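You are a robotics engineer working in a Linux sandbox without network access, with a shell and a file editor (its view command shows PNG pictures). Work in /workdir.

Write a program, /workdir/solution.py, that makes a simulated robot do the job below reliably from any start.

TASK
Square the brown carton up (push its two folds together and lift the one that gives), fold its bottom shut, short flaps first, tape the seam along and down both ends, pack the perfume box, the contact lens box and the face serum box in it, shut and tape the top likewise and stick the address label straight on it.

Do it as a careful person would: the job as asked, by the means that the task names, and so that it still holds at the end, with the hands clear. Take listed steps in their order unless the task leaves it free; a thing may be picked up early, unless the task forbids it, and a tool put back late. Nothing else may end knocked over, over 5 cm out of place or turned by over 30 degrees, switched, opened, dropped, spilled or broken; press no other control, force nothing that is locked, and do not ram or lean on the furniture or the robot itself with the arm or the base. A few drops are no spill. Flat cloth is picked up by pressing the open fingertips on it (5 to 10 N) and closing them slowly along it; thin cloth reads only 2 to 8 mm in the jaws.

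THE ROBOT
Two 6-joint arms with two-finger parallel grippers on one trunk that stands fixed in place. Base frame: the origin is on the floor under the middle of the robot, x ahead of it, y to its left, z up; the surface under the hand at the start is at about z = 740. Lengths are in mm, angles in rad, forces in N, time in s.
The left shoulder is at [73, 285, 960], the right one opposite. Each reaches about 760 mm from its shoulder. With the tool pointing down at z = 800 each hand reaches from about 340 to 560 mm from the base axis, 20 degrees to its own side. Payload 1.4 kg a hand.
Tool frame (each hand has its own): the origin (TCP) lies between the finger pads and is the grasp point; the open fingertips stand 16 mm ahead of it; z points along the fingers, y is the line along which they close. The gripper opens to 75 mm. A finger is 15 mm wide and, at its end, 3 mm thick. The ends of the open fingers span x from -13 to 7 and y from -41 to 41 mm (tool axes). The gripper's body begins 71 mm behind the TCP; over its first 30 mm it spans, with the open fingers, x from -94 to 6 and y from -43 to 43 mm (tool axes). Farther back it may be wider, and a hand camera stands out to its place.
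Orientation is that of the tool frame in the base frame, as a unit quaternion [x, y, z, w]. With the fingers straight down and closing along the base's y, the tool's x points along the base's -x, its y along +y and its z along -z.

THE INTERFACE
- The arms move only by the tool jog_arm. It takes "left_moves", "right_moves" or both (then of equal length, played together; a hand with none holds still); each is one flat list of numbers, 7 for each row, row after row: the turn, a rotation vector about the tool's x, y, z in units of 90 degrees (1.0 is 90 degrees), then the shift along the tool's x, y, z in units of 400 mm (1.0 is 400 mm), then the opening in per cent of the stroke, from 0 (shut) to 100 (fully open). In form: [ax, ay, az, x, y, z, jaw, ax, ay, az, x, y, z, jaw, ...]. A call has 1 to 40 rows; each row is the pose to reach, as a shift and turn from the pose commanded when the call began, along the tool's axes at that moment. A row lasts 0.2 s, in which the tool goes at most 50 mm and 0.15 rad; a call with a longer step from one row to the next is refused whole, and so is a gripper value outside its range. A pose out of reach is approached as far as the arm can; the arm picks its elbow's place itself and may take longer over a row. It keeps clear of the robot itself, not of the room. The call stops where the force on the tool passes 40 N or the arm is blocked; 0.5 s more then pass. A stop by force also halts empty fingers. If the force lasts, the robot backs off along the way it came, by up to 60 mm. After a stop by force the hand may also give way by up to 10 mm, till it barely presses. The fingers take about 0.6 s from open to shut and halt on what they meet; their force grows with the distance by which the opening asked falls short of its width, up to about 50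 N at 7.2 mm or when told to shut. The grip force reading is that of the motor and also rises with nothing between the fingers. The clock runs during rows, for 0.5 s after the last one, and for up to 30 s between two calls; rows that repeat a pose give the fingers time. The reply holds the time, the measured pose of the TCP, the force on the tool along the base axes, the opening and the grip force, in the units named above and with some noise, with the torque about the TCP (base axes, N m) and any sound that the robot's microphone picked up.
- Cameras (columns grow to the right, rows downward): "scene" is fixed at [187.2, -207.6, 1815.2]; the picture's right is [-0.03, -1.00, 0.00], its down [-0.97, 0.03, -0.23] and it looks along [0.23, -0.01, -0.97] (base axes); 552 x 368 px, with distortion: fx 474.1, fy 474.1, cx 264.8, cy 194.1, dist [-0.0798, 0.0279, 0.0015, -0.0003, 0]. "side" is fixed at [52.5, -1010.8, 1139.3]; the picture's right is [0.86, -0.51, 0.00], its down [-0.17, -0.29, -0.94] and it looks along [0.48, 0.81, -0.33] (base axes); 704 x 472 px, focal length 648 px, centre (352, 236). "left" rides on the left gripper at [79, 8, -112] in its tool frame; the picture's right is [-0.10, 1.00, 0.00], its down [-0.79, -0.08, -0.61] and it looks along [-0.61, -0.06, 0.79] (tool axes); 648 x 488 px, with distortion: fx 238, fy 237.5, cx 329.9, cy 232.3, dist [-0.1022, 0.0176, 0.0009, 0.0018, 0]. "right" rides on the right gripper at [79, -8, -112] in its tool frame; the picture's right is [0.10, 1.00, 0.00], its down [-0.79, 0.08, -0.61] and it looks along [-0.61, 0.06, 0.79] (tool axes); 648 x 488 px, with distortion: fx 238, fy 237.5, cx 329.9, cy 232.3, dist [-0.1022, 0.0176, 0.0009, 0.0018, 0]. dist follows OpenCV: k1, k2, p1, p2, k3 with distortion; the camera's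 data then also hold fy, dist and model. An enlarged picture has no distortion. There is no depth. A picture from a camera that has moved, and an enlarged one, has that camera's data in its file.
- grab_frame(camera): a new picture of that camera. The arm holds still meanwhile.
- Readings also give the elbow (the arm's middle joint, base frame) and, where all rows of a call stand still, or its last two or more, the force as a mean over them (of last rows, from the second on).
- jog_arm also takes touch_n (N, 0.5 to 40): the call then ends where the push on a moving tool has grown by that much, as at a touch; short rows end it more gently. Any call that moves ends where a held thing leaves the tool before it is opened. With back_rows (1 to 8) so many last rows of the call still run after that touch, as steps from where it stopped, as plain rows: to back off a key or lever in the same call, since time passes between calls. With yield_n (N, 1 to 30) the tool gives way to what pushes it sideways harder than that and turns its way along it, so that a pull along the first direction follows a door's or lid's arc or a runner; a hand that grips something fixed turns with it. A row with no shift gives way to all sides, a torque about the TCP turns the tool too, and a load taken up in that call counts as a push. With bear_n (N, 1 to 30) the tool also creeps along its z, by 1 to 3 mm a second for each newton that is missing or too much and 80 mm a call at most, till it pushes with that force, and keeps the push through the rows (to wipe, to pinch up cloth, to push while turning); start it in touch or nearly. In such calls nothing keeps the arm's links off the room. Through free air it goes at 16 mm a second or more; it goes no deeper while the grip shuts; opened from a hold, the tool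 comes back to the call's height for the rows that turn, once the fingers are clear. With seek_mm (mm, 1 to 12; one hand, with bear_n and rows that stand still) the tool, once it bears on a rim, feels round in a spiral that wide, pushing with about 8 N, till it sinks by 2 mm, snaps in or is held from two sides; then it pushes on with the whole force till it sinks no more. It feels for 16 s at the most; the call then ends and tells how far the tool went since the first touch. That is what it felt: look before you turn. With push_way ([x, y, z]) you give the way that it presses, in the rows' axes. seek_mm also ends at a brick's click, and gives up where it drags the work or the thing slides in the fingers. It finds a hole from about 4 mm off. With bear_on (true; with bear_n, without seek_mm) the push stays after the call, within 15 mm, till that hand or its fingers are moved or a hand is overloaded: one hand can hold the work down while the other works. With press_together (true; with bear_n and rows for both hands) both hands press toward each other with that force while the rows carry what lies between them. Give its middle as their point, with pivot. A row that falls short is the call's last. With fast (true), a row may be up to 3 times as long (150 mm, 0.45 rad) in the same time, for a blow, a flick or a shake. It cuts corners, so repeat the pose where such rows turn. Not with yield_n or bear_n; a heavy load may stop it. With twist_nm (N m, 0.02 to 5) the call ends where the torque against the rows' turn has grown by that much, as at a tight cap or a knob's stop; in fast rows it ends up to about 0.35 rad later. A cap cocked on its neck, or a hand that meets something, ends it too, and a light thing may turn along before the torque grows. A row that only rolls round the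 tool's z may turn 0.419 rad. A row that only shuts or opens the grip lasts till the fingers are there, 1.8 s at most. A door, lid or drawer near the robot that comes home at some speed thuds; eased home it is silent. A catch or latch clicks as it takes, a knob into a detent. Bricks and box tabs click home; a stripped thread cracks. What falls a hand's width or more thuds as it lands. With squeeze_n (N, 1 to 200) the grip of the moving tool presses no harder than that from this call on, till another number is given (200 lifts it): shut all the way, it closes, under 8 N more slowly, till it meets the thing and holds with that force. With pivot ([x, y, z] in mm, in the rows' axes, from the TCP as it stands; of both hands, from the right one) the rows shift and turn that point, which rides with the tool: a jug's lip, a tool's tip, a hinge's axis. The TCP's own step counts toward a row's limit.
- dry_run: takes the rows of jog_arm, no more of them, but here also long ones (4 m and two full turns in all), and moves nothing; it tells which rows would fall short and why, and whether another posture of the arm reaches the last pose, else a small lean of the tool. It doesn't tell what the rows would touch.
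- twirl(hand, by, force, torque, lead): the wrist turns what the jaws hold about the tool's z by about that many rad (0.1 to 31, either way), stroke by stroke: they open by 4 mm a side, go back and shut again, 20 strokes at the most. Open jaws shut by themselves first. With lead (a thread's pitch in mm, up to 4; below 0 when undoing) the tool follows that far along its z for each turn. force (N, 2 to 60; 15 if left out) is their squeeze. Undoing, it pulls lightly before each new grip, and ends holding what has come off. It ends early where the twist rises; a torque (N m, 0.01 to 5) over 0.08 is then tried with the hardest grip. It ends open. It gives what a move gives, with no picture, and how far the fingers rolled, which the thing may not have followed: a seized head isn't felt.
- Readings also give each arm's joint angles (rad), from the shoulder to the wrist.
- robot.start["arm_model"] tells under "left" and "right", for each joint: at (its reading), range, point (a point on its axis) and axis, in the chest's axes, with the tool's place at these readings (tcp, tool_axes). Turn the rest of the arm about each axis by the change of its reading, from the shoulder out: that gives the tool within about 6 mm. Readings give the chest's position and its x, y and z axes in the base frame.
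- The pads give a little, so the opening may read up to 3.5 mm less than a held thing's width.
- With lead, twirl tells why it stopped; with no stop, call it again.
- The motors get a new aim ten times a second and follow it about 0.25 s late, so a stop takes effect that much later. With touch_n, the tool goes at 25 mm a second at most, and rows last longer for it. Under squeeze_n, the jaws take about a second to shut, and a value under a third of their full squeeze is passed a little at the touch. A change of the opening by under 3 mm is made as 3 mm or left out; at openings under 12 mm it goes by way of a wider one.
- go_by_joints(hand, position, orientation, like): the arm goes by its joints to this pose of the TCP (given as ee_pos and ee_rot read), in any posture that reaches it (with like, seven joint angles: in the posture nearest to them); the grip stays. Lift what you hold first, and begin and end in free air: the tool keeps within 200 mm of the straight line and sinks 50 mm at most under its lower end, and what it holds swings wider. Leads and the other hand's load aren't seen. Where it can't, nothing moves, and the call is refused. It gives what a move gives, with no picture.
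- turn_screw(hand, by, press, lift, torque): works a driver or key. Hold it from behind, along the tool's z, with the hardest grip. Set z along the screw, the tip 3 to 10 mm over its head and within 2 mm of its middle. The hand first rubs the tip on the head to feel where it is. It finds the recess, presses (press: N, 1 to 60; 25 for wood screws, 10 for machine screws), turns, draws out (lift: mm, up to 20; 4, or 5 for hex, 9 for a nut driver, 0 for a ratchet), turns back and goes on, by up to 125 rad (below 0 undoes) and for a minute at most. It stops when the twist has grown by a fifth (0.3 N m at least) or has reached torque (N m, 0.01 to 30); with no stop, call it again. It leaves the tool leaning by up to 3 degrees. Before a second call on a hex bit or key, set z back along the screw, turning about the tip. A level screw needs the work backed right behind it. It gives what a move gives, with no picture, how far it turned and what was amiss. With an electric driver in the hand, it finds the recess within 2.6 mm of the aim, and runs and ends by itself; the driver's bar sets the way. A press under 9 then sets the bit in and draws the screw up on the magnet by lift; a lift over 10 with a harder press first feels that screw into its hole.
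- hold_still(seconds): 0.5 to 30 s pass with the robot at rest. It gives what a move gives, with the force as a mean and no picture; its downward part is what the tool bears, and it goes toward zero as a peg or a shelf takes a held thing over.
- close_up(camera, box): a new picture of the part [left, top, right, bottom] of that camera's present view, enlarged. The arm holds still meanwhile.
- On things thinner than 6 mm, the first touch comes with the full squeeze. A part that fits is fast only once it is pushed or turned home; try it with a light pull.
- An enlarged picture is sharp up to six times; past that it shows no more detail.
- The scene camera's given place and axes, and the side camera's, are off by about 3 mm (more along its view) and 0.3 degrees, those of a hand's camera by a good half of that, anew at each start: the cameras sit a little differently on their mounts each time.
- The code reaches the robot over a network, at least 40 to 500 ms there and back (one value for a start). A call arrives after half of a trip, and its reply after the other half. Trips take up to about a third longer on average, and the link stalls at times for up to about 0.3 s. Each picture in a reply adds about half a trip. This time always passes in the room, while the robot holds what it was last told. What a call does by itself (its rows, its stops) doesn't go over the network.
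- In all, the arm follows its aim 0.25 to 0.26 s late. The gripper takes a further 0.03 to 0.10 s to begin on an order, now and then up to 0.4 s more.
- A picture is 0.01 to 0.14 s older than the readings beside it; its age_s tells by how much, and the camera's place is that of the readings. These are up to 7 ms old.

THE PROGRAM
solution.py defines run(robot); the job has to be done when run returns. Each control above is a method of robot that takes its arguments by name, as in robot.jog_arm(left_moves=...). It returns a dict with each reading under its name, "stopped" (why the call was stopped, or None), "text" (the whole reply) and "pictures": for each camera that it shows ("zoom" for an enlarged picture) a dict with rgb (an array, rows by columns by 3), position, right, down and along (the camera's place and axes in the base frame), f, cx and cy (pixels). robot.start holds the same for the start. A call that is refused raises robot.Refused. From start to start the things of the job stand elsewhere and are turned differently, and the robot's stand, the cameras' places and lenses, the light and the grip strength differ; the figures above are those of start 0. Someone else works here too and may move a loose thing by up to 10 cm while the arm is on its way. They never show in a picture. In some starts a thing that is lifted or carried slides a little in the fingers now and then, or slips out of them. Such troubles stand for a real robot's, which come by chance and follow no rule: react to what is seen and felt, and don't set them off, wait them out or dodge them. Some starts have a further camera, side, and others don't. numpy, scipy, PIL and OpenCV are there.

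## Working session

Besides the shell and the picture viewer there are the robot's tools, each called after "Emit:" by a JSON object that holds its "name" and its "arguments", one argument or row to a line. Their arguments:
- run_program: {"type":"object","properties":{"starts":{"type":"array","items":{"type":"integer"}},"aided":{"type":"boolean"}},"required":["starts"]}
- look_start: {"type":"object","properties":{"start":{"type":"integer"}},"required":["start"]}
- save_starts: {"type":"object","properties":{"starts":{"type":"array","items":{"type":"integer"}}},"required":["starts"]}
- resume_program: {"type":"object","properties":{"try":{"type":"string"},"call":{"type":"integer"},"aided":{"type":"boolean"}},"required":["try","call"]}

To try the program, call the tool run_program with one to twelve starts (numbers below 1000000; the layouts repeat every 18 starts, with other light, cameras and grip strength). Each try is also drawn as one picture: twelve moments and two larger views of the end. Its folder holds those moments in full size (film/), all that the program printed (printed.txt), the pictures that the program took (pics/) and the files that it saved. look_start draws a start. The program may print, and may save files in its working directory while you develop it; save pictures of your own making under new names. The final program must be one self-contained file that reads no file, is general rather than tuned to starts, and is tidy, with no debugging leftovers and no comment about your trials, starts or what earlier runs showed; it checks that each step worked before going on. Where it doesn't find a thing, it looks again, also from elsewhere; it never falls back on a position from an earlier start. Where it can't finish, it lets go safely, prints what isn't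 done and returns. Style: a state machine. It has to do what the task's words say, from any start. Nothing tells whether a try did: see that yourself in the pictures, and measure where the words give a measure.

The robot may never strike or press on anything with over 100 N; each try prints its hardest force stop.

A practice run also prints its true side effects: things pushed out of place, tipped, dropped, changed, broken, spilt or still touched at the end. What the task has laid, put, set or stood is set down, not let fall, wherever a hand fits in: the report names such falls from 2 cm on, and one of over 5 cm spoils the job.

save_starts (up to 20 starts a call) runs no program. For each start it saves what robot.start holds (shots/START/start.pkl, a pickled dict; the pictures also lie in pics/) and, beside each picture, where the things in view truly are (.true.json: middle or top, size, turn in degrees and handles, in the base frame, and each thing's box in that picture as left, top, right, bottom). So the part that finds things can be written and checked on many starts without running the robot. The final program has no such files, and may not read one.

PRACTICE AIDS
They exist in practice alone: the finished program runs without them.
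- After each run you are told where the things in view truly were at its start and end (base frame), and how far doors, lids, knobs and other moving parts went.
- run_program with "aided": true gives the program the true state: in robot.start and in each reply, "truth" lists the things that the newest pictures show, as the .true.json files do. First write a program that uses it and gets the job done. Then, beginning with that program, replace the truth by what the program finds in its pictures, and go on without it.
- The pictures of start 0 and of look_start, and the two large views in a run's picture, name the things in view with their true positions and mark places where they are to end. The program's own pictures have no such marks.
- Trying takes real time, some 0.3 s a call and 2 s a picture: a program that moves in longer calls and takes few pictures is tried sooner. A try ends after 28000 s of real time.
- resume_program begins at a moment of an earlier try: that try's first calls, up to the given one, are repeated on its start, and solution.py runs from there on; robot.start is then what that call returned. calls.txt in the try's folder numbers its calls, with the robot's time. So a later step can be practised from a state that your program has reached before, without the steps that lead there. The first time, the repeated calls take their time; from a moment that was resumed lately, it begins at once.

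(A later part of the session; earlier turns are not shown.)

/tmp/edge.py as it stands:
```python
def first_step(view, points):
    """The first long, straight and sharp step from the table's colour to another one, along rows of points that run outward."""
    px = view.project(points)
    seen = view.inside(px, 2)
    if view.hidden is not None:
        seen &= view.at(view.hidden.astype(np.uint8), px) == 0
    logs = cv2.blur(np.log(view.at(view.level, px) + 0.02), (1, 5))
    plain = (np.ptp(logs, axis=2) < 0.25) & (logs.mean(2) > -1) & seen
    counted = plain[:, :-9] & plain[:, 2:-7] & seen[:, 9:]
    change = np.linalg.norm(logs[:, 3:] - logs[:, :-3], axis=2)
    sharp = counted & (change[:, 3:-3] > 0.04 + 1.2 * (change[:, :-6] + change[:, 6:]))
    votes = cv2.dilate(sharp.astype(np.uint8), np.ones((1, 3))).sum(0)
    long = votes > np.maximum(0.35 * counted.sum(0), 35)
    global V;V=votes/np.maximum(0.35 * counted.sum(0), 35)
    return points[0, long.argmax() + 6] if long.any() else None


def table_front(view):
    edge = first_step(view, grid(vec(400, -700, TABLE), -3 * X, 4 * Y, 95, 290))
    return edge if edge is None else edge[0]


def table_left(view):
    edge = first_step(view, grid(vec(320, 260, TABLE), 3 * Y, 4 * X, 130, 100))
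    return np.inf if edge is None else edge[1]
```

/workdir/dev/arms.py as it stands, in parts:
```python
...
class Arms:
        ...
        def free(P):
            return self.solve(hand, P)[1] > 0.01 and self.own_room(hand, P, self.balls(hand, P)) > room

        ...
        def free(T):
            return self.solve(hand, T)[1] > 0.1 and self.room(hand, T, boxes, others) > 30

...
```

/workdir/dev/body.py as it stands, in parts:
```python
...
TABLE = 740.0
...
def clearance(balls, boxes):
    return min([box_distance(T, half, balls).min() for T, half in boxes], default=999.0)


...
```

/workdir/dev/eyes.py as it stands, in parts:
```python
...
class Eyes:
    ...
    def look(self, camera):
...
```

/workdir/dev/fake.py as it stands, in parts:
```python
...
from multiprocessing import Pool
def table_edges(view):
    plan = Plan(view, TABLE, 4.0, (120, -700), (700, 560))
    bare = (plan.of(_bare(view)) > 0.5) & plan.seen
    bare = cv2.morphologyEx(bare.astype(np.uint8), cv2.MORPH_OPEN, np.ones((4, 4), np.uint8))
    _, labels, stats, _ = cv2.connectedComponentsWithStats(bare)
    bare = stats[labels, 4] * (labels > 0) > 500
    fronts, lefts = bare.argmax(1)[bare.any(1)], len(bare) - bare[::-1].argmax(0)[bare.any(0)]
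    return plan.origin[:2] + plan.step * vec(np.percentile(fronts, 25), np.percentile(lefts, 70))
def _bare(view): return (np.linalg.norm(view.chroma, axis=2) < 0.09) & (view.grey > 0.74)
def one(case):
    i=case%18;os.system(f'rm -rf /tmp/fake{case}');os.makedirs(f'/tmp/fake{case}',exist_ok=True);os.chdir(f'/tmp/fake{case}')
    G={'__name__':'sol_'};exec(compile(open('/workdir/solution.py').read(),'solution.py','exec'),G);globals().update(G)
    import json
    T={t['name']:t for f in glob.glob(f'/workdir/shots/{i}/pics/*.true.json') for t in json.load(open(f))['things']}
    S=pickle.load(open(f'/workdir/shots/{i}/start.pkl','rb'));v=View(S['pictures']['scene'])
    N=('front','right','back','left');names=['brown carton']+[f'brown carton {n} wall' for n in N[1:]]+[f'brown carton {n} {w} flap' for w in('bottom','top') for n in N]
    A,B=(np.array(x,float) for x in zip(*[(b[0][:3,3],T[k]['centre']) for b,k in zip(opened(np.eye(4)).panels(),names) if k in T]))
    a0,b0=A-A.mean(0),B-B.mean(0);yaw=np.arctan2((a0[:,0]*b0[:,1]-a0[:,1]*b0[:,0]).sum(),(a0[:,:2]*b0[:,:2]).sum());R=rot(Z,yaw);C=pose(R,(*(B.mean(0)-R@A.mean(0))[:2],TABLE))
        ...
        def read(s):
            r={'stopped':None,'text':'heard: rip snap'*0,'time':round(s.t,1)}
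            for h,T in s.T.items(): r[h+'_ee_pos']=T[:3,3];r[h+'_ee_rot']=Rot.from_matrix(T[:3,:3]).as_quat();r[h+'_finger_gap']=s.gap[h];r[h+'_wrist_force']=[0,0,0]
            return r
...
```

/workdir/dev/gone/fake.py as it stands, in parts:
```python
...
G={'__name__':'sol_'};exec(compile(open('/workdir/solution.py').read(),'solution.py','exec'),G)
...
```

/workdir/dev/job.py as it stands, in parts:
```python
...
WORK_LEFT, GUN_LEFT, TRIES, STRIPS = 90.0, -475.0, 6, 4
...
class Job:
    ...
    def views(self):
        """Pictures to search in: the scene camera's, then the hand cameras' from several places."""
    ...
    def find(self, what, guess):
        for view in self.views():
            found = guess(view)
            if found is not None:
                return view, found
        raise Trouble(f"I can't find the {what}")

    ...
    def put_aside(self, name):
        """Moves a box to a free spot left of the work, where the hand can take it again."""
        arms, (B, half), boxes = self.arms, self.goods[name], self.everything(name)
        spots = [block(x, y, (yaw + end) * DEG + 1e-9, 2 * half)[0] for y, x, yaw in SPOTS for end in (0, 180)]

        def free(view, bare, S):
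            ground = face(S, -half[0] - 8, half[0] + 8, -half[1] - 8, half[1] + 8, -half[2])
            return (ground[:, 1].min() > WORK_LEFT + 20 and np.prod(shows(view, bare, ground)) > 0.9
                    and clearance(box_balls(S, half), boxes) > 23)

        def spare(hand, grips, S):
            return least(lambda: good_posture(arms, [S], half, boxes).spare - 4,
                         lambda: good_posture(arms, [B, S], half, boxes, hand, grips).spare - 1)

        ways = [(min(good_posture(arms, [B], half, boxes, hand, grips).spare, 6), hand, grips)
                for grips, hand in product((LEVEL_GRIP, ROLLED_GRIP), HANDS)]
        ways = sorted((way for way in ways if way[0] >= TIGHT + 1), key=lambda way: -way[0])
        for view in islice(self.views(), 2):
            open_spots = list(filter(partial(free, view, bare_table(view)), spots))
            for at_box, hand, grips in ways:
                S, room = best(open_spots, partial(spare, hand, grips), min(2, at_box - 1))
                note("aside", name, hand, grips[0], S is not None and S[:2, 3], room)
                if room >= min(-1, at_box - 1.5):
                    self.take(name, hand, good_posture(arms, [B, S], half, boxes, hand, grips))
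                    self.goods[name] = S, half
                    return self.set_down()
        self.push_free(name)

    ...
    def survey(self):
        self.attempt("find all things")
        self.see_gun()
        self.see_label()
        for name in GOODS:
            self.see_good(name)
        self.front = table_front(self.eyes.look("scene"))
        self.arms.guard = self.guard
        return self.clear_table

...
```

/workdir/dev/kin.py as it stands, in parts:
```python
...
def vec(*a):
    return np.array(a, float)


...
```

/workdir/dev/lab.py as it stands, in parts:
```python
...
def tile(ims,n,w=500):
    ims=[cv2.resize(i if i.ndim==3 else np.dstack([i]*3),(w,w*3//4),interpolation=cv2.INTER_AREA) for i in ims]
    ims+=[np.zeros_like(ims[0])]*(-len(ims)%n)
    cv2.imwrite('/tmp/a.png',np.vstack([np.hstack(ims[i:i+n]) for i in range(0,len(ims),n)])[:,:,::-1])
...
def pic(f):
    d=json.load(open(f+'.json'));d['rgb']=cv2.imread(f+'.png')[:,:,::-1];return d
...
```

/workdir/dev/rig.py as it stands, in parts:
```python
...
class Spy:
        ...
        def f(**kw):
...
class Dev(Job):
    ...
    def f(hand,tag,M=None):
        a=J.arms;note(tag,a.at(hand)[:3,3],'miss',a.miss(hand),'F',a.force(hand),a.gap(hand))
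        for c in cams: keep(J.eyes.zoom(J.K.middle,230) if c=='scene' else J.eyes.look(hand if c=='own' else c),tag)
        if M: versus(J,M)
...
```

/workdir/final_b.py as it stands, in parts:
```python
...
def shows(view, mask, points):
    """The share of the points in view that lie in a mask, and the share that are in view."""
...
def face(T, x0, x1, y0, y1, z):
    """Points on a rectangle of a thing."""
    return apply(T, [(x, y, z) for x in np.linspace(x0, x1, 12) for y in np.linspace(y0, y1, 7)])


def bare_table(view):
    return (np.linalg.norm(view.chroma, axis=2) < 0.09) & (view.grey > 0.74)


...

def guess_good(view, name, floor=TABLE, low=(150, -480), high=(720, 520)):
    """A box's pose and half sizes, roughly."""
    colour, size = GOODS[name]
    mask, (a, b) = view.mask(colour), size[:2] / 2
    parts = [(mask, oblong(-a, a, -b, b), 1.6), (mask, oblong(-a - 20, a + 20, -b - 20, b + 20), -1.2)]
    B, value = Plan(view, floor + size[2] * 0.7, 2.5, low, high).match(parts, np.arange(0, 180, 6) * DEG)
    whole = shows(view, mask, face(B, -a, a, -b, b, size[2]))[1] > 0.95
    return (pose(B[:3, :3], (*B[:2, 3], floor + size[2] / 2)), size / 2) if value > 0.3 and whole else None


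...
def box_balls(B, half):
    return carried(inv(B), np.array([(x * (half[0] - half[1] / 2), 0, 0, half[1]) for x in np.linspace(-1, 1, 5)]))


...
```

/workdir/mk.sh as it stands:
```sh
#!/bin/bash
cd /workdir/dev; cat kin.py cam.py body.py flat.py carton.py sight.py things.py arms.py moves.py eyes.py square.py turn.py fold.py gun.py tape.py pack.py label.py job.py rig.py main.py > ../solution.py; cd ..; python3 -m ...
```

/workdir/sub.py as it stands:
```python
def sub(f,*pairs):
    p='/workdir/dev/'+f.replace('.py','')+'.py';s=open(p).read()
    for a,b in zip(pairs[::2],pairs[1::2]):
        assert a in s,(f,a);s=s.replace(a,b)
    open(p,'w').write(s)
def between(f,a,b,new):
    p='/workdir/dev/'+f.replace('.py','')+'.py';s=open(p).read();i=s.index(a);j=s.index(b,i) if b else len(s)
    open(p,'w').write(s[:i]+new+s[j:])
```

```bash
cd /workdir && cat > /tmp/e.py <<'E'
from sub import *
new=open('/tmp/edge.py').read().replace("    global V;V=votes/np.maximum(0.35 * counted.sum(0), 35)\n","")
new=new.replace('def table_front(view):\n','def table_front(view):\n    """The x of the table\'s front edge."""\n').replace('def table_left(view):\n','def table_left(view):\n    """The y of its left edge, which may lie out of view."""\n')
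between('things','def table_front(view):','def guess_good(',new+'\n\n')
sub('job','''        self.front = table_front(self.eyes.look("scene"))
''','''        _, self.front = self.find("table's edge", table_front)
''','''        def free(view, bare, S):
            ground = face(S, -half[0] - 8, half[0] + 8, -half[1] - 8, half[1] + 8, -half[2])
            return (ground[:, 1].min() > WORK_LEFT + 20 and np.prod(shows(view, bare, ground)) > 0.9
                    and clearance(box_balls(S, half), boxes) > 23)
''','''        def free(view, bare, left, S):
            ground = face(S, -half[0] - 8, half[0] + 8, -half[1] - 8, half[1] + 8, -half[2])
            return (ground[:, 1].min() > WORK_LEFT + 20 and ground[:, 1].max() < left and ground[:, 0].min() > self.front
                    and np.prod(shows(view, bare, ground)) > 0.9 and clearance(box_balls(S, half), boxes) > 23)
''','''        for view in islice(self.views(), 2):
            open_spots = list(filter(partial(free, view, bare_table(view)), spots))
''','''        left = np.inf
        for view in islice(self.views(), 2):
            left = min(left, table_left(view))
            open_spots = list(filter(partial(free, view, bare_table(view), left), spots))
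''')
E
PYTHONPATH=. python3 /tmp/e.py; sed -n 20,110p dev/fake.py | cut -c1-330; cat mc.sh; nproc
```

```text
    N=('front','right','back','left');names=['brown carton']+[f'brown carton {n} wall' for n in N[1:]]+[f'brown carton {n} {w} flap' for w in('bottom','top') for n in N]
    A,B=(np.array(x,float) for x in zip(*[(b[0][:3,3],T[k]['centre']) for b,k in zip(opened(np.eye(4)).panels(),names) if k in T]))
    a0,b0=A-A.mean(0),B-B.mean(0);yaw=np.arctan2((a0[:,0]*b0[:,1]-a0[:,1]*b0[:,0]).sum(),(a0[:,:2]*b0[:,:2]).sum());R=rot(Z,yaw);C=pose(R,(*(B.mean(0)-R@A.mean(0))[:2],TABLE))
    rng=np.random.default_rng(case);nz=float(case>=18);N_=lambda *s:nz*np.clip(rng.normal(0,1,len(s)),-2.2,2.2)*s
    drift=np.r_[N_(6,6),0];C=shifted(C,drift+np.r_[N_(2,2),0])
    for t in T.values(): t['centre']=np.array(t.get('centre',(0,0,0)),float)+drift
    guns={9:(481,-605,8),13:(440,-480,15),14:(430,-500,0),17:(476,-691,12),16:(464,-441,30)}
    class Fake:
        class Refused(Exception): pass
        start=S
        def read(s):
            r={'stopped':None,'text':'heard: rip snap'*0,'time':round(s.t,1)}
            for h,T in s.T.items(): r[h+'_ee_pos']=T[:3,3];r[h+'_ee_rot']=Rot.from_matrix(T[:3,:3]).as_quat();r[h+'_finger_gap']=s.gap[h];r[h+'_wrist_force']=[0,0,0]
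            return r
        def jog_arm(s,**k):
            for h in s.T:
                if h+'_moves' in k:
                    rows=np.reshape(k[h+'_moves'],(-1,7));T0=last=s.T[h]
                    for r in rows:
                        T=T0@pose(Rot.from_rotvec(r[:3]*np.pi/2).as_matrix(),r[3:6]*400);d,an=apart(T,last);last=T;assert d<=50 and an<=.15,(d,an)
                    s.T[h]=T;q=k.get('squeeze_n',200);s.gap[h]=max(rows[-1,6]*.75,2*s.job.goods[s.job.good_held[0]][1][1] if q==8 else 2 if q<200 else 0)
            s.t+=.2*len(rows)+.7;return s.read()
        def hold_still(s,seconds): s.t+=seconds;return s.read()
    edges=table_edges(v)+drift[:2]+N_(4,4);G['table_front']=lambda v:edges[0];G['HANDLE_GAP']=(-1,80);G['fit_gun']=lambda v,g,*a:(g,1);G['fit_grip']=lambda v,g,*a:(g,1);G['fit_good']=lambda v,n,b:(b,1)
    G['seam_taped']=G['tail_taped']=G['label_slant']=lambda *a:1;G['shows']=lambda v,m,p:(float(p[0,2]>800 or p[:,0].min()>edges[0] and p[:,1].max()<edges[1]),1);G['keep']=lambda *a:0;G['bare_table']=lambda v:0
    G['packed']=lambda *a:list(GOODS)[:len(J.inside)+1]
    G['guess_label']=lambda v:None;G['coloured']=lambda *a:1
    Eyes.look=Eyes.zoom=lambda *a:v;Arms.heard=property(lambda s:'rip snap',lambda s,x:0)
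    ex=Arms.exerting
    def exerting(s,h,T,*p):
        f=sys._getframe()
        while f:
            if f.f_code.co_name=='choose' or f.f_code.co_name.endswith('_spare'): return ex(s,h,T,*p)
            f=f.f_back
        if s.solve(h,ex(s,h,T,*p))[1]<0: raise Trouble('loaded aim out of reach')
        return T
    Arms.exerting=exerting;Taper.reach=lambda s,*a:s.lead(*a[:3])
    class Off(Dev):
        def see(s,*a,**k):
            s.park();K=s.K;last=getattr(s,'last',None);big=last is None or offset(last,K.T)>3
            d=N_(6,6,3)*(1 if big else .3);s.K=K=K.moved(K.middle[0]+d[0],K.middle[1]+d[1],K.yaw+d[2]);s.last=K.T.copy()
            f=K.flaps[K.upper]
            if nz and not K.lying: f[:]=np.where(f<.3,(N_(4,2,4,2)-(3,0,3,0))*DEG,np.where(f<1,(45+N_(3,3,3,3))*DEG,f))
            return Sight.__new__(Sight)
        def guard(s): pass
        def ck(s,name):
            cut=lambda o:{k:v for k,v in o.__dict__.items() if k not in('robot','arms','eyes','guard','faults','side')}
            if not s.label_held: pickle.dump(dict(a={**cut(s.arms),'reading':{k:v for k,v in s.arms.reading.items() if k!='pictures'}},j=cut(s)),open(f'{name}_{s.robot.n}.ck','wb'))
        def shot(s,t): pass
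        def see_flat(s):
            s.park();K=s.K
            if K is not None and offset(K.T,s.flat)>3: d=N_(4,4,3);K=K.moved(K.middle[0]+d[0],K.middle[1]+d[1],K.yaw+d[2])
            s.K=K or opened(C);s.flat=s.K.T.copy()
        def calibrate(s):
            s.arms.fix={h:np.r_[N_(.6,.6,.5,1.5,1.5,2.2)*DEG,N_(7,6,3)] for h in HANDS};return s.survey
        def see_gun(s):
            s.park()
            if s.G is None: s.G=shifted(pose(rot(Z,guns[i][2]*DEG+1e-9),(*guns[i][:2],TABLE)) if i in guns else guess_gun(v),drift)
            s.G=slid(s.G,N_(2,2,1.5*DEG)+1e-9)
        def see_label(s): t=T['address label'];s.L=pose(rot(Z,(t['yaw']+90)*DEG+1e-9),t['centre'])
        def see_good(s,n): s.park();t=T[n];s.goods.setdefault(n,(pose(rot(Z,t['yaw']*DEG),t['centre']),GOODS[n][1]/2))
    Sight.view=v
    def shove(B,balls,name):
        for _ in range(50):
            a_=rng.uniform(0,6.3);M=slid(B,(*(rng.uniform(40,100)*vec(np.cos(a_),np.sin(a_))),rng.uniform(-.3,.3)))
            if M[0,3]>edges[0]+50 and clearance(carried(inv(M),balls),J.everything(name))>3: log('!! someone',name,M[:2,3]);return M
        return B
    pk,gg,left=G['pick'],G['grasp_gun'],[1]
    def pick_(arms,eyes,hand,name,box,*a):
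        if nz and left[0] and rng.random()<.12:
            left[0]=0;h=box[1];J.goods[name]=shove(box[0],np.array([(x*h[0],0,0,h[1]) for x in(-1,0,1)]),name),h;raise Trouble('gone')
        return pk(arms,eyes,hand,name,box,*a)
    def grasp_(arms,eyes,Gn,*a):
        if nz and left[0] and rng.random()<.12:
            left[0]=0;J.G=shove(Gn,GUN_BALLS,'gun');raise Trouble('gone')
        return gg(arms,eyes,Gn,*a)
    G['pick'],G['grasp_gun']=pick_,grasp_;G['print']=lambda *a,**k:k and print(*a,**k)
    nd=G['need']
    def need_(p,what,least=TIGHT):
        if p.spare<0: log('!! need',what,round(p.spare))
        return nd(p,what,least)
    G['need']=need_
    F=Fake();J=F.job=Off(F);F.T={h:J.arms.sent[h].copy() for h in HANDS};F.gap={h:75 for h in HANDS};F.t=0
    try: J.run()
    except Exception: log('!!',traceback.format_exc()[-600:])
    L=open('log.txt').read().split('\n')
    if os.environ.get('V'): return '\n'.join(l for l in L if not l.startswith(('  . fold','  . roller','  . swing','  . long','  . short')))
    bad=[l[3:].split(" ['")[0] for l in L if l.startswith('!!') and ' gone ' not in l];short=[f'{b}'+(f' x{bad.count(b)}' if bad.count(b)>1 else '') for b in dict.fromkeys(bad)]
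    return f'{case} L{i} {"FAIL " if J.undone() else ""}{F.t:.0f}s '+' | '.join(short)[:330] if J.undone() or any(not b.startswith('someone') for b in bad) else ''
with Pool(min(os.cpu_count(),9),maxtasksperchild=1) as p:
    for r in p.imap(one,[int(x) for x in sys.argv[1:]] or range(18)): r and print(r,flush=True)
#!/bin/bash
cd /workdir; OMP_NUM_THREADS=1 python3 dev/fake.py "$@" > /tmp/mc.txt 2>&1; cat /tmp/mc.txt
2
```

```bash
cd /workdir && python3 - <<'E'
import re
s=open('dev/fake.py').read()
a=s.index('def table_edges(view):');b=s.index('def one(case):')
s=s[:a]+'EDGES=[(160,303),(307,460),(211,412),(310,455),(210,508),(260,360),(211,456),(213,506),(211,461),(213,355),(160,512),(212,461),(312,404),(211,510),(213,461),(210,410),(265,461),(213,308)]\n'+s[b:]
s=s.replace("edges=table_edges(v)+drift[:2]+N_(4,4);G['table_front']=lambda v:edges[0];","edges=vec(*EDGES[i])+drift[:2]+N_(2,2);G['table_front']=lambda v:edges[0];G['table_left']=lambda v:edges[1];")
s=s.replace("(float(p[0,2]>800 or p[:,0].min()>edges[0] and p[:,1].max()<edges[1]),1)","(1,1)")
open('dev/fake.py','w').write(s)
E
./mk.sh; cat > /tmp/t.py <<'E'
exec(open('/workdir/dev/lab.py').read())
ims=[]
for r in '095_start3010 097_start4000'.split():
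    r='runs/'+r
    fs=sorted(glob.glob(r+'/pics/*_scene.png'),key=lambda f:int(f.split('/')[-1].split('_')[0]))
    ims.append(pic(fs[10][:-4])['rgb'])
tile(ims,2,500)
E
python3 /tmp/t.py; time ./mc.sh 0 1 2 3 4 5 6 7 8 9 10 11 12 13 14 15 16 17
```

```text
real	5m41.401s
user	10m46.755s
sys	0m1.169s
```

View /tmp/a.png

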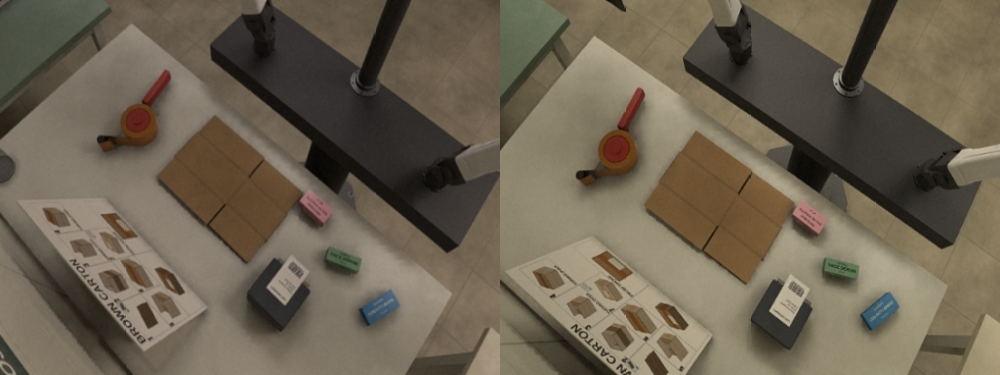

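```bash
cd /workdir && cat > /tmp/e.py <<'E'
from sub import *
sub('things','def table_left(view):','def table_left(view, front):','vec(320, 260, TABLE)','vec(front + 10, 260, TABLE)')
sub('job','table_left(view))','table_left(view, self.front))')
E
PYTHONPATH=. python3 /tmp/e.py; sed -i "s/G\['table_left'\]=lambda v:/G['table_left']=lambda v,f:/" dev/fake.py; ./mk.sh; (./mc.sh 19 21 30 23 34 37 39 48 55 57 66 41 > /tmp/mc_out.txt 2>&1 &) ; cat dev/arms.py
```

```text
# ---------------------------------------------------------------- moving the arms

HANDS = (LEFT, RIGHT)
OTHER = {LEFT: RIGHT, RIGHT: LEFT}
STROKE = 75.0
# The shapes are drawn on the safe side: where nothing better is to be had, they may overlap by this much.
TIGHT = -5.5
STIFFNESS = vec(370, 370, 280, 20, 16, 15) * 1000
# The trunk: its slab, the arms' mounts and the mast; and the berth that the motors keep round it.
BODY = [block(30, 0, 0, (260, 850, 125)), *[block(*MOUNT[h][:2], 0, (104, 92, 250)) for h in HANDS], block(-35, 0, 0, (52, 52, 900))]
BERTH = [block(30, 0, 0, (278, 868, 130))] + BODY[1:]
TOP = pose(np.eye(3), (900, 0, TABLE - 50)), vec(780, 1500, 50)


class Trouble(Exception):
    """A step can't go on as planned."""


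class Stopped(Trouble):
    """The robot has ended a move early."""


class Spent(Trouble):
    """A step has failed too often."""


def down(yaw=0.0, pitch=0.0, roll=0.0):
    """Tool axes pointing down, turned by yaw; the fingers lean outward by pitch and to the left by roll (degrees)."""
    return rot(Z, yaw * DEG) @ rot(Y, -pitch * DEG) @ rot(X, roll * DEG) @ np.diag([-1.0, 1, -1])


def parking(hand, eye):
    """A pose beside the trunk, swung back as far as is needed for the arm not to hide the table from the camera at eye."""
    rays = np.array([unit(vec(x, y, TABLE) - eye) for x in range(230, 601, 60) for y in range(-650, 400, 70)])

    def hidden(T):
        balls = np.vstack([balls_at(hand, T, STROKE), upper_arm_balls(hand, solve(hand, T)[0])])
        gaps = np.linalg.norm(np.cross(rays[:, None], balls[:, :3] - eye), axis=2) - balls[:, 3]
        return max(np.sum(gaps.min(1) < 10), 3)

    yaws = SIDE[hand] * vec(72, 90, 105, 120)
    return min((pose(down(yaw), MOUNT[hand] + rot(Z, yaw * DEG) @ (316, 0, 15)) for yaw in yaws), key=hidden)


def placed(R, point, on_tool=TIP):
    """The tool pose with axes R that puts a point of the tool at a given place."""
    return pose(R, np.asarray(point, float) - R @ np.asarray(on_tool, float))


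class Arms:
    """Both arms, in true poses: what the motors read is corrected by each arm's joint offsets and shift."""

    def __init__(self, robot):
        self.robot, self.reading = robot, robot.start
        self.park = {h: parking(h, np.array(robot.start["pictures"]["scene"]["position"])) for h in HANDS}
        self.fix = {h: np.zeros(9) for h in HANDS}
        self.sent = {h: self.raw(h) for h in HANDS}
        self.jaw = {h: 100.0 for h in HANDS}
        self.load = {h: None for h in HANDS}
        self.random = np.random.default_rng(0)
        self.heard = ""
        self.adrift = set()
        self.failures = Counter()
        self.guard = None

    def raw(self, hand):
        return pose(Rot.from_quat(self.reading[hand + "_ee_rot"]).as_matrix(), self.reading[hand + "_ee_pos"])

    def joints(self, hand):
        return np.delete(np.array(self.reading[hand + "_joint angles"], float), 2)

    def true(self, hand, T, fix=None):
        fix = self.fix[hand] if fix is None else fix
        return shifted(chain(hand, solve(hand, T)[0] + fix[:6])[0], fix[6:])

    def solve(self, hand, T):
        """The motors' angles for a true pose, and their distance from the joints' ends."""
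        q, margin = solve(hand, shifted(T, -self.fix[hand][6:]))
        own = q - self.fix[hand][:6]
        return own, min(margin, np.min(own - Q_LOW), np.min(Q_HIGH - own))

    def forward(self, hand, q):
        return shifted(chain(hand, q + self.fix[hand][:6])[0], self.fix[hand][6:])

    def at(self, hand):
        return self.true(hand, self.raw(hand))

    def aim(self, hand):
        return self.true(hand, self.sent[hand])

    def miss(self, hand, T=None):
        """How far the fingertips are from where they are aimed, or from where they would be with the tool at T."""
        return apply(self.at(hand), TIP) - apply(self.aim(hand) if T is None else T, TIP)

    def gap(self, hand):
        return float(self.reading[hand + "_finger_gap"])

    def force(self, hand):
        return np.array(self.reading.get(hand + "_mean force", self.reading[hand + "_wrist_force"]), float)

    def balls(self, hand, T=None, gap=None):
        T = self.at(hand) if T is None else T
        return balls_at(hand, T, self.gap(hand) if gap is None else gap, self.load[hand])

    def rest(self, seconds=0.5):
        self.reading = self.robot.hold_still(seconds=seconds)

    def play(self, paths, jaws=None, **options):
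        """Plays true poses as rows."""
        self.jaw.update(jaws or {})
        count = max(map(len, paths.values()))
        raws = {}
        for hand, path in paths.items():
            solved = [self.solve(hand, T) for T in path]
            if min(margin for _, margin in solved) < min(0, self.solve(hand, self.aim(hand))[1] - 0.01):
                raise Trouble(f"the {hand} hand can't reach that far")
            raws[hand] = [chain(hand, q)[0] for q, _ in solved]
            raws[hand] += raws[hand][-1:] * (count - len(path))
        for first in range(0, count, 40):
            rows = {}
            for hand, path in raws.items():
                steps = [inv(self.sent[hand]) @ T for T in path[first:first + 40]]
                rows[hand + "_moves"] = [float(v) for D in steps
                                         for v in (*rotvec(D[:3, :3]) / (np.pi / 2), *D[:3, 3] / 400, self.jaw[hand])]
            self.reading = self.robot.jog_arm(**rows, **options)
            self.heard += "".join(line for line in self.reading["text"].split("\n") if "heard" in line)
            self.sent.update({hand: path[:first + 40][-1] for hand, path in raws.items()})
            if self.reading["stopped"]:
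                self.sent = {h: self.raw(h) for h in HANDS}
                self.adrift.clear()
                why = self.reading["stopped"]
                self.load.update({h: None for h in HANDS if "left the tool" in why and f"({h} hand)" in why})
                raise Stopped(why.split(";")[0])
            if "out of reach" in self.reading["text"]:
                self.adrift.update(raws)
                lost = [h for h in raws if apart(self.sent[h], self.raw(h))[0] > 20]
                self.sent.update({h: self.raw(h) for h in lost})
                if lost:
                    raise Trouble("an arm fell short of its way")

    def regain(self, hand):
        """After a row that fell short the robot's aim isn't known; in free air this gives it a known one."""
        for T in (self.sent[hand], self.raw(hand)):
            if hand in self.adrift:
                with suppress(self.robot.Refused):
                    self.reading = self.robot.go_by_joints(
                        hand=hand, position=T[:3, 3].tolist(), orientation=Rot.from_matrix(T[:3, :3]).as_quat().tolist(),
                        like=list(self.reading[hand + "_joint angles"]))
                    self.sent[hand] = T
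                    self.adrift.discard(hand)

    def follow(self, ways, speed=150.0, spin=0.5, jaws=None, **options):
        """Takes each hand from its aim through its poses, all in step, setting off and arriving gently."""
        count = max(map(len, ways.values()))
        ways = {h: [self.aim(h)] + list(w) + list(w[-1:]) * (count - len(w)) for h, w in ways.items()}
        times = [0.0]
        for i in range(count):
            need = 1e-4
            for hand, way in ways.items():
                far, turn = apart(way[i], way[i + 1])
                swing = np.abs(self.solve(hand, way[i])[0] - self.solve(hand, way[i + 1])[0]).max()
                need = max(need, far / min(speed, 220), turn / min(spin, 0.65), swing / 0.8)
            times.append(times[-1] + need)
        rows = int(np.ceil(times[-1] / 0.2)) + (1 if times[-1] > 0.4 else 0)
        pace = np.ones(rows)
        pace[[0, -1]] = 0.5
        moments = np.interp(np.cumsum(pace) / pace.sum() * times[-1], times, np.arange(count + 1))
        legs = np.minimum(moments.astype(int), count - 1)
        paths = {h: [blend(w[i], w[i + 1], m - i) for i, m in zip(legs, moments)] for h, w in ways.items()}
        self.play(paths, jaws, **options)

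    def move(self, hand, *way, **options):
        self.follow({hand: way}, **options)

    def shift(self, hand, by, **options):
        self.move(hand, shifted(self.aim(hand), np.asarray(by, float)), **options)

    def lower(self, hand, poses, speed=70.0):
        """Takes the hand down pose by pose. Tells whether it got there, or has come to bear on something and gone no farther."""
        free = self.miss(hand)[2]
        for T in poses:
            self.move(hand, T, speed=speed)
            if self.miss(hand)[2] > free + 6:
                return False
        return True

    def back_off(self, hand, way=None):
        """Draws the hand back from where it stands, as far as it can: along its fingers unless a way is given, else upward."""
        T = self.at(hand)
        room = min(self.own_room(hand, T, self.balls(hand, T)), 10) - 1

        def free(P):
            return self.solve(hand, P)[1] > 0.01 and self.own_room(hand, P, self.balls(hand, P)) > room

        ways = (-T[:3, 2] if way is None else way, unit(Z - T[:3, 2]), Z)
        stops = max((list(takewhile(free, [shifted(T, d * w) for d in (0, 15, 30, 45, 60)])) for w in ways), key=len)
        if apart(T, self.park[hand])[0] > 60:
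            with suppress(Trouble):
                self.move(hand, self.aim(hand), *stops, speed=60)

    def grip(self, hand, opening, **options):
        """Opens or shuts the fingers to so many mm."""
        self.play({hand: [self.aim(hand)]}, {hand: float(np.clip(opening / STROKE * 100, 0, 100))}, **options)

    def settle(self, goals, within=0.6, tries=3):
        """Trims the aims till the hands are read at their goals."""
        for _ in range(tries):
            off = {h: T for h, T in goals.items()
                   if apart(T, self.at(h))[0] > within or apart(T, self.at(h))[1] > within / 100}
            if not off:
                return
            if max(np.linalg.norm(self.miss(h)) for h in off) > 20:
                raise Trouble("a hand is held up by something")
            self.follow({h: [T @ inv(self.at(h)) @ self.aim(h)] for h, T in off.items()})

    def levers(self, hand, T, on_tool):
        """Joint torques (N mm) for each newton along the base axes at a point of the tool."""
        _, points, axes = chain(hand, self.solve(hand, T)[0] + self.fix[hand][:6])
        return np.cross(axes, apply(T, on_tool) - self.fix[hand][6:] - points)

    def exerting(self, hand, T, *pushes):
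        """The aim at which the soft arm stands at T while it exerts these (point of the tool, force)."""
        torque = sum(self.levers(hand, T, point) @ force for point, force in pushes)
        return self.forward(hand, self.solve(hand, T)[0] + torque / STIFFNESS)

    def felt(self, hand, on_tool, *known):
        """The force that the tool exerts at a point, besides the known ones, judged by how the joints give way."""
        T = self.at(hand)
        give = self.solve(hand, self.aim(hand))[0] - self.solve(hand, T)[0]
        give -= sum(self.levers(hand, T, point) @ force for point, force in known) / STIFFNESS
        return np.linalg.lstsq(self.levers(hand, T, on_tool) / STIFFNESS[:, None], give, rcond=None)[0]

    def press_through(self, ways, speed=50.0):
        """Leads loaded hands through poses, adding to each pose what the arm has given way so far."""
        for goals in zip(*ways.values()):
            aims = {}
            for hand, T in zip(ways, goals):
                give = self.solve(hand, self.aim(hand))[0] - self.solve(hand, self.at(hand))[0]
                aims[hand] = [self.forward(hand, self.solve(hand, T)[0] + give)]
            self.follow(aims, speed)

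    def own_room(self, hand, T, balls):
        """How far the balls stay from their own upper arm, and from the berth that the motors keep round the trunk."""
        read = carried(T @ inv(chain(hand, self.solve(hand, T)[0])[0]), balls)
        read[CAMERA_BALL, 3] -= 9
        return min(clearance(read, BERTH), own_clearance(hand, T, balls))

    def room(self, hand, T, boxes, others, gap=None):
        """How far hand, load and arm stay from the boxes, the table, the trunk and the other arm's balls."""
        balls = self.balls(hand, T, gap)
        return min(clearance(balls, boxes + [TOP]), ball_clearance(balls, others) - 10, self.own_room(hand, T, balls))

    def route(self, hand, goal, boxes, keep=20.0):
        """Poses that lead the hand by its joints to the goal, clear of everything."""
        others = self.balls(OTHER[hand])
        start = self.aim(hand)
        (first, _), (last, margin) = self.solve(hand, start), self.solve(hand, goal)
        if margin < 0:
            raise Trouble(f"the {hand} hand can't reach that far")
        ends = [(T, self.room(hand, T, boxes, others)) for T in (start, goal)]
        if ends[1][1] < TIGHT - 2:
            raise Trouble(f"no room for the {hand} hand there")

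        def poses(a, b):
            n = int(np.abs(b - a).max() / 0.05) + 1
            return [self.forward(hand, a + (b - a) * (i + 1) / n) for i in range(n)]

        def clear(a, b):
            way = poses(a, b)
            for T in way[len(way) // 2::2] + way[::2]:
                need = min([keep] + [room - 2 + 0.15 * apart(T, end)[0] for end, room in ends])
                if self.room(hand, T, boxes, others) < need:
                    return False
            return True

        def lifted(T, q):
            ups = [self.solve(hand, shifted(T, dz * Z + dx * X)) for dz in (60, 130, 210, 300) for dx in (0, -60)]
            return [q] + [up for up, margin in ups if margin > 0.02 and clear(q, up)]

        def length(stops):
            return sum(np.abs(b - a).max() for a, b in zip(stops[:-1], stops[1:]))

        def joined(stops):
            return [T for a, b in zip(stops[:-1], stops[1:]) for T in poses(a, b)]

        if clear(first, last):
            return poses(first, last)
        outs, ins = lifted(start, first), lifted(goal, last)
        for stops in sorted(([first, a, b, last] for a in outs for b in ins), key=length):
            if clear(stops[1], stops[2]):
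                return joined(stops)
        for attempt in range(150):
            a, b = outs[self.random.integers(len(outs))], ins[self.random.integers(len(ins))]
            via = np.clip((a + b) / 2 + self.random.normal(0, 0.25 + attempt / 200, 6), Q_LOW + 0.15, Q_HIGH - 0.15)
            same = np.abs(self.solve(hand, self.forward(hand, via))[0] - via).max() < 1e-3
            way = joined([first, a, via, b, last]) if same and clear(a, via) and clear(via, b) else None
            if way and min(self.solve(hand, T)[1] for T in way) > 0:
                return way
        raise Trouble(f"no clear way for the {hand} hand")

    def lowered(self, hand, way, boxes):
        """The same way, but as low over the table as there is room."""
        others = self.balls(OTHER[hand])

        def free(T):
            return self.solve(hand, T)[1] > 0.1 and self.room(hand, T, boxes, others) > 30

        depths = vec(0, *[15 * len(list(takewhile(free, [shifted(T, -d * Z) for d in range(15, 181, 15)]))) for T in way[1:-1]], 0)
        steps = np.arange(len(depths))
        return [shifted(T, -np.min(depths + 12 * np.abs(steps - n)) * Z) for n, T in enumerate(way)]

    def travel(self, hand, goal, boxes, keep=20.0, guarded=True, low=False):
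        """Takes the hand to a pose, and lets the guard see whether the work is still where it was."""
        self.regain(hand)
        way = self.route(hand, goal, boxes, keep)
        self.follow({hand: self.lowered(hand, way, boxes) if low else way}, 220, 0.65)
        self.regain(hand)
        if guarded and self.guard:
            self.guard()
```

```bash
cd /workdir && cat dev/sight.py dev/moves.py; grep -n "" runs/102_start6020/log.txt | sed -n '/pack n=487/,$p' | cut -c1-220 | head -60
```

```text
# ---------------------------------------------------------------- finding the opened carton's shape in a picture

CORNERS = np.array(list(product((-1, 1), repeat=3)), float)
RIM, RIM_WAY = edge_points([(-1, -1, 0), (1, -1, 0), (1, 1, 0), (-1, 1, 0), (-1, -1, 0)], 2 / 14.5)


def covered(view, balls):
    """The pixels that balls cover."""
    mask = np.zeros(view.size[::-1], np.uint8)
    depths = (balls[:, :3] - view.T[:3, 3]) @ view.T[:3, 2]
    for px, radius, depth in zip(view.project(balls[:, :3]), balls[:, 3], depths):
        cv2.circle(mask, tuple(int(v) for v in px), int((radius + 8) * view.f[0] / max(depth, 50)), 1, -1)
    return mask > 0


def brownness(view):
    """From -1 to 1: how like the board each pixel is."""
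    off = np.linalg.norm(view.chroma - np.float32(BROWN_BOARD), axis=2) / np.linalg.norm(BROWN_BOARD)
    return np.where(view.grey < 0.1, 0, np.clip((0.62 - off) * 6, -1, 1))


class Sight:
    """Tells how well a carton's shape explains an enlarged picture, in which some pixels are hidden and some brown anyway."""

    def __init__(self, view, hidden, backdrop):
        self.view = view
        self.px_mm = view.f[0] / (view.T[2, 3] - TABLE - 100)
        self.brown = np.where(hidden | backdrop, 0, brownness(view)).astype(np.float32)
        for colour in (PINK, BLUE, GREEN):
            self.brown[cv2.dilate(view.mask(colour).astype(np.uint8), np.ones((5, 5))) > 0] = 0
        lit = np.percentile(view.grey[self.brown > 0], 75) if self.brown.max() > 0 else 1.0
        self.deep = np.where(hidden, 0, np.maximum(np.clip((0.6 - view.grey / lit) * 10, -0.3, 1), -self.brown)).astype(np.float32)
        logs = np.log(view.level + 0.08)
        dx, dy = (cv2.Sobel(logs, -1, *order) / 8 for order in ((1, 0), (0, 1)))
        self.slopes = cv2.GaussianBlur(np.dstack([(a * b).mean(2) for a, b in ((dx, dx), (dx, dy), (dy, dy))]), (0, 0), self.px_mm)
        self.open = (~hidden).astype(np.float32)

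    def fill(self, shapes):
        """The pixels that the hulls of some sets of points cover."""
        mask = np.zeros(self.brown.shape, np.uint8)
        for px in self.view.project(shapes):
            cv2.fillConvexPoly(mask, cv2.convexHull((px * 16).astype(np.int32)), 1, shift=4)
        return mask

    def outline(self, K, T, half):
        """The pixels that the carton covers, and those where its inside shows down to the lower creases."""
        corners = np.einsum("pij,pcj->pci", T[:, :3, :3], CORNERS * half[:, None]) + T[:, None, :3, 3]
        upper, lower = (corners[4:8], corners[8:]) if K.upper == BOTTOM else (corners[8:], corners[4:8])
        front, walls = self.fill(np.vstack([corners[:4], upper])), corners[:4].reshape(-1, 3)
        whole = front | self.fill(lower) | self.fill(walls[None])
        return whole, self.fill(walls[walls[:, 2] < K.middle[2]][None]) & (1 - front) * (not K.lying)

    def rims(self, T, half):
        """For points round each panel: how clear an edge the picture has there, and whether they are in view."""
        points = np.einsum("pij,pcj->pci", T[:, :3, :3], RIM * half[:, None]) + T[:, None, :3, 3]
        px = self.view.project(points)
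        tangent = self.view.project(points + np.einsum("pij,cj->pci", T[:, :3, :3], RIM_WAY)) - px
        length = np.linalg.norm(tangent, axis=2) + 1e-6
        u, v = tangent[..., 1] / length, -tangent[..., 0] / length
        xx, xy, yy = np.moveaxis(self.view.at(self.slopes, px), 2, 0)
        across = np.sqrt(np.maximum(xx * u * u + 2 * xy * u * v + yy * v * v, 0)) * self.px_mm
        eye = np.einsum("pji,pj->pi", T[:, :3, :3], self.view.T[:3, 3] - T[:, :3, 3])
        local = np.einsum("qji,pcqj->pcqi", T[:, :3, :3], points[:, :, None] - T[:, :3, 3])
        share = local[..., 2] / (local[..., 2] - eye[:, 2] + 1e-9)
        hit = local[..., :2] + share[..., None] * (eye[:, :2] - local[..., :2])
        behind = (share > 1e-3) & (share < 1) & (np.abs(hit) < half[:, :2] + 1).all(3)
        weight = ~behind.any(2) * self.view.at(self.open, px) * length / self.px_mm * (np.abs(RIM_WAY) @ half.T).T / 7
        return across / (across + 0.05), weight

    def score(self, K):
        T, half = (np.array(a) for a in zip(*K.panels()))
        whole, inside = self.outline(K, T, half)
        area = (cv2.sumElems(self.brown * whole)[0] + 0.3 * cv2.sumElems(self.deep * inside)[0]) / self.px_mm ** 2
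        clear, weight = self.rims(T[4:], half[4:])
        return area + 8 * ((clear - 0.4) * weight).sum()

    def agreement(self, K):
        """The share of the brown near the carton that its outline covers, less the share of that outline that isn't brown."""
        mask, _ = self.outline(K, *(np.array(a) for a in zip(*K.panels())))
        size = int(24 * self.px_mm) | 1
        ring = cv2.dilate(mask, np.ones((size, size), np.uint8)) > mask
        rim = mask > cv2.erode(mask, np.ones((size, size), np.uint8))
        return (self.brown[rim].sum() - self.brown[ring].sum()) / (np.abs(self.brown[rim | ring]).sum() + 1)


def varied(K, x):
    """The carton shifted by x[0:2], turned by x[2], skewed by x[3], and with its upper flaps bent by x[4:8] (mm, degrees)."""
    N = K.copy(slid(K.T, vec(x[0], x[1], x[2] * DEG + 1e-9)))
    N.skew = K.skew + x[3] * DEG
    N.flaps[K.upper] += np.asarray(x[4:]) * DEG
    return N.set_down() if K.lying else N


def fit_carton(sight, K, spread):
    """The shape that explains the picture best, within about spread (as in varied) of K."""
    spread = np.array(spread, float)
    free = np.flatnonzero(spread)

    def value(x):
        return sight.score(varied(K, x)) - 60 * ((x[free] / spread[free]) ** 2).sum()

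    def climb(x, steps, sizes):
        top = value(x)
        for size, count in sizes:
            for _ in range(8):
                before = top
                for step in steps:
                    wide = 1 if step[:3].any() else count
                    for trial in [x + n * size * step for n in range(-wide, wide + 1) if n]:
                        trial_value = value(trial)
                        if trial_value > top:
                            top, x = trial_value, trial
                if top - before < 5:
                    break
        return top, x

    single = list(np.eye(8)[free] * vec(1, 1, 0.6, 1, 1, 1, 1, 1))
    upright = (spread[4:] > 0) & (K.flaps[K.upper] < 60 * DEG)
    rims_kept = [np.r_[way[:2], 0, 0, upright * [K.T[:3, :3] @ K.wall(i)[2] @ way / (FLAP * DEG) for i in range(4)]]
                 for way in (X, Y)]
    _, rough = climb(np.zeros(8), single[:3], ((16, 1), (6, 1), (3, 1)))
    starts = [rough + np.r_[8 * way[:2], np.zeros(6)] for way in (0 * X, K.far, -K.far, K.left, -K.left)]
    _, x = max((climb(x, (single + rims_kept)[::-1], ((3, 8), (2, 1))) for x in starts), key=lambda found: found[0])
    top, x = climb(x, single + rims_kept, ((2, 4), (1, 1), (0.5, 1)))
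    return varied(K, x), top


def unfolded(sight, K):
    """The carton with those of its last folded flaps up again that the picture clearly shows so."""
    flaps = K.flaps[K.upper] / DEG
    shorts = flaps[::2].max() < HALF_SHUT
    for i in (1, 3) if shorts else (0, 2):
        if HALF_SHUT < flaps[i] < 89 and not K.lying:
            bends = np.arange(-8, 50 if shorts else 24, 4) - flaps[i]
            N = max((varied(K, np.r_[np.zeros(4), bend * np.eye(4)[i]]) for bend in bends), key=sight.score)
            K = N if sight.score(N) > sight.score(K) + 700 else K
    return K


def rough_cartons(sight, K):
    """For the carton as it stood, and toppled either way: the place and yaw on the table that explain the picture best."""
    count, _, sizes, middles = cv2.connectedComponentsWithStats((sight.brown > 0.5).astype(np.uint8))
    if count < 2:
        return [K]
    found = []
    for turn in (0, 1, -1):
        M = K.set_down(turned(K.T, K.left, turn * np.pi / 2 + 1e-9, K.middle))
        x, y, _ = sight.view.on_level(middles[1 + np.argmax(sizes[1:, cv2.CC_STAT_AREA])], M.middle[2] + 20)[0]
        found.append(max((M.moved(x, y, yaw) for yaw in range(-84, 85, 12)), key=sight.score))
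    return found


def displaced(sight, K):
    """Whether the picture is clearly better explained by the carton standing somewhat elsewhere."""
    steps = [(far * np.cos(a), far * np.sin(a), 0) for far in (24, 60) for a in np.arange(8) * np.pi / 4] + [(0, 0, 14), (0, 0, -14)]
    return max(sight.score(varied(K, np.r_[step, np.zeros(5)])) for step in steps) > sight.score(K) + 800

# ---------------------------------------------------------------- choosing postures

Posture = namedtuple("Posture", "spare at")


def choices(*ranges):
    """All combinations, those of early entries first."""
    indices = sorted(product(*(range(len(r)) for r in ranges)), key=sum)
    return [tuple(r[i] for r, i in zip(ranges, index)) for index in indices]


def score(arms, hand, steps, gap, others, enough, beat):
    """The least of reach margin (in half degrees) and clearance (mm) over steps: (pose, boxes to avoid, boxes the tip may touch)."""
    worst = enough
    for T, _, _ in steps:
        worst = min(worst, arms.solve(hand, T)[1] / DEG * 2 - 6)
        if worst <= beat:
            return worst
    for T, avoid, touch in steps:
        balls = arms.balls(hand, T, gap)
        depth = (balls[:, :3] - T[:3, 3]) @ T[:3, 2] + balls[:, 3]
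        hind = balls[(depth < -12) | (np.arange(len(balls)) >= 2 * len(FINGER))]
        worst = min(worst, clearance(balls, avoid), clearance(hind, touch + [TOP]), arms.own_room(hand, T, balls))
        if others is not None:
            worst = min(worst, ball_clearance(balls, others) - 10)
        if worst <= beat:
            break
    return worst


def choose(arms, hand, at, options, steps, gap, enough, others=None):
    """Of the postures at(option, ...), the first whose steps have enough room, else the one with most.

    One that has just failed twice is taken only where no other will do.
    """
    top = Posture(-np.inf, None)
    for option in sorted(options, key=lambda option: arms.failures[hand, option] // 2):
        if arms.failures[hand, option] >= 2 and top.spare >= 3:
            break
        posture = partial(at, option)
        spare = score(arms, hand, steps(posture), gap, others, enough, top.spare)
        if spare > top.spare:
            top = Posture(spare, posture)
        if spare >= enough:
            break
    return top


@contextmanager
def trying(arms, hand, at):
    """Counts the failures of a posture, till a step succeeds."""
    arms.failures[hand, at.args[0]] += 1
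    yield
    arms.failures.clear()


def need(posture, what, least=TIGHT):
    """A posture's poses, if it has room."""
    if posture.spare < least:
        raise Trouble(f"no room to {what}")
    return posture.at


def leaning(away, lean, x):
    """Tool axes pointing down, the hand leaning by so many degrees toward a level direction."""
    return frame(-Z * np.cos(lean * DEG) - away * np.sin(lean * DEG), x)


def carton_room(K, boxes):
    """How far the carton stays from the boxes."""
    points = np.vstack([apply(T, RIM[::2] * half) for T, half in K.panels()])
    return clearance(np.column_stack([points, np.full(len(points), BOARD / 2)]), boxes + BODY)


def bearing(arms, hand, T, force):
    """The aim for T, taken to the height that the fingertips have now, at which they exert that force."""
    return arms.exerting(hand, shifted(T, arms.miss(hand, T)[2] * Z), (TIP, force))


def touch_down(arms, goals, force):
    """Lowers the fingertips till they bear on something with that force."""
    for _ in range(8):
        before = [arms.at(h)[2, 3] for h in goals]
        arms.follow({h: [bearing(arms, h, T, -force * Z)] for h, T in goals.items()}, 30)
        if max(z - arms.at(h)[2, 3] for z, h in zip(before, goals)) < 0.3:
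            return
    raise Trouble("the fingertips met nothing")
161:pack n=487 t=895 cpu=79
162:  . seen 383 -91 U yaw -20 skew 90 [1 0 2 0] 0.92
163:  . place 370 -80 U yaw -22 skew 90 [1 0 2 0] 1.1
164:  . seen 368 -78 U yaw -23 skew 90 [0 0 3 1] 0.94
165:  . good perfume box [-7.2  2.1] [44. 23. 18.] 0.88 1.0 0.88
166:  . good perfume box [ 0.1 -1. ] [44. 23. 18.] 0.72 1.0 1.0
167:  . good perfume box [ 0.2 -0.3] [44. 23. 18.] 0.53 1.0 1.0
168:  . gripped 46.4
169:!! pack the carton has been moved ['put_in', '__init__', 'travel', 'guard'] 521
170:  . TROUBLE pack the carton has been moved
171:   TEXT[524] stopped in row 24 (left hand): the force on the tool passed its limit at 40 N (the readings are from after the stop); the commanded pose is now the measured one
172:!! let_go stopped in row 24 (left hand): the force on the tool passed its limit at 40 N (the readings are from after the stop) ['set_down', 'set_aside', 'travel', 'follow', 'play'] 524
173:   TEXT[525] stopped in row 2 (left hand): the force on the tool passed its limit at 47 N (the readings are from after the stop); the commanded pose is now the measured one
174:!! let_go stopped in row 2 (left hand): the force on the tool passed its limit at 47 N (the readings are from after the stop) ['set_down', 'set_aside', 'travel', 'follow', 'play'] 525
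175:  . seen 293 162 U yaw -41 skew 90 [-20   1  -1   1] 0.86
176:  . seen 293 162 U yaw -41 skew 90 [-21   1   0  -2] 0.9
177:  . packed [np.float64(0.1076923076923077), np.float64(0.1076923076923077), np.float64(0.06153846153846154)]
178:  . inside ['face serum box', 'contact lens box', 'perfume box']
179:pack n=537 t=1001 cpu=100
180:  . seen 293 162 U yaw -41 skew 90 [-21   1   0  -2] 0.91
181:fold_shorts n=538 t=1001 cpu=103
182:  . place 380 -140 U yaw -8 skew 90 [-21   1   0  -2] 6
183:!! fold_shorts no room to carry the carton ['bring', 'carry_to', 'carry', 'need'] 538
184:  . TROUBLE fold_shorts no room to carry the carton
185:  . seen 293 162 U yaw -41 skew 90 [-21   1   0  -2] 0.91
186:fold_shorts n=544 t=1017 cpu=117
187:  . place 380 -140 U yaw -8 skew 90 [-21   1   0  -2] 6
188:!! fold_shorts no room to carry the carton ['bring', 'carry_to', 'carry', 'need'] 544
189:  . TROUBLE fold_shorts no room to carry the carton
190:  . seen 293 162 U yaw -41 skew 90 [-21   1   0  -2] 0.91
191:fold_shorts n=548 t=1032 cpu=130
192:  . place 380 -140 U yaw -8 skew 90 [-21   1   0  -2] 6
193:!! fold_shorts no room to carry the carton ['bring', 'carry_to', 'carry', 'need'] 548
194:  . TROUBLE fold_shorts no room to carry the carton
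195:  . seen 293 162 U yaw -41 skew 90 [-21   1   0  -2] 0.91
196:fold_shorts n=552 t=1048 cpu=143
197:  . place 380 -140 U yaw -8 skew 90 [-21   1   0  -2] 6
198:!! fold_shorts no room to carry the carton ['bring', 'carry_to', 'carry', 'need'] 552
199:  . TROUBLE fold_shorts no room to carry the carton
200:  . seen 293 162 U yaw -41 skew 90 [-21   1   0  -2] 0.9
201:fold_shorts n=556 t=1063 cpu=157
202:  . place 380 -140 U yaw -8 skew 90 [-21   1   0  -2] 6
203:!! fold_shorts no room to carry the carton ['bring', 'carry_to', 'carry', 'need'] 556
204:  . TROUBLE fold_shorts no room to carry the carton
205:  . seen 293 162 U yaw -41 skew 90 [-21   1   0  -2] 0.91
206:fold_shorts n=560 t=1079 cpu=171
207:  . place 380 -140 U yaw -8 skew 90 [-21   1   0  -2] 6
208:!! fold_shorts no room to carry the carton ['bring', 'carry_to', 'carry', 'need'] 560
209:  . TROUBLE fold_shorts no room to carry the carton
210:  . seen 293 162 U yaw -41 skew 90 [-21   1   0  -2] 0.91
211:fold_shorts n=564 t=1094 cpu=184
212:!! fold_shorts I didn't manage to fold the right short flap of the top ['attempt'] 564
213:  . TROUBLE fold_shorts I didn't manage to fold the right short flap of the top
214:END 1099.1 taping the top, the label, putting the tape gun back
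```

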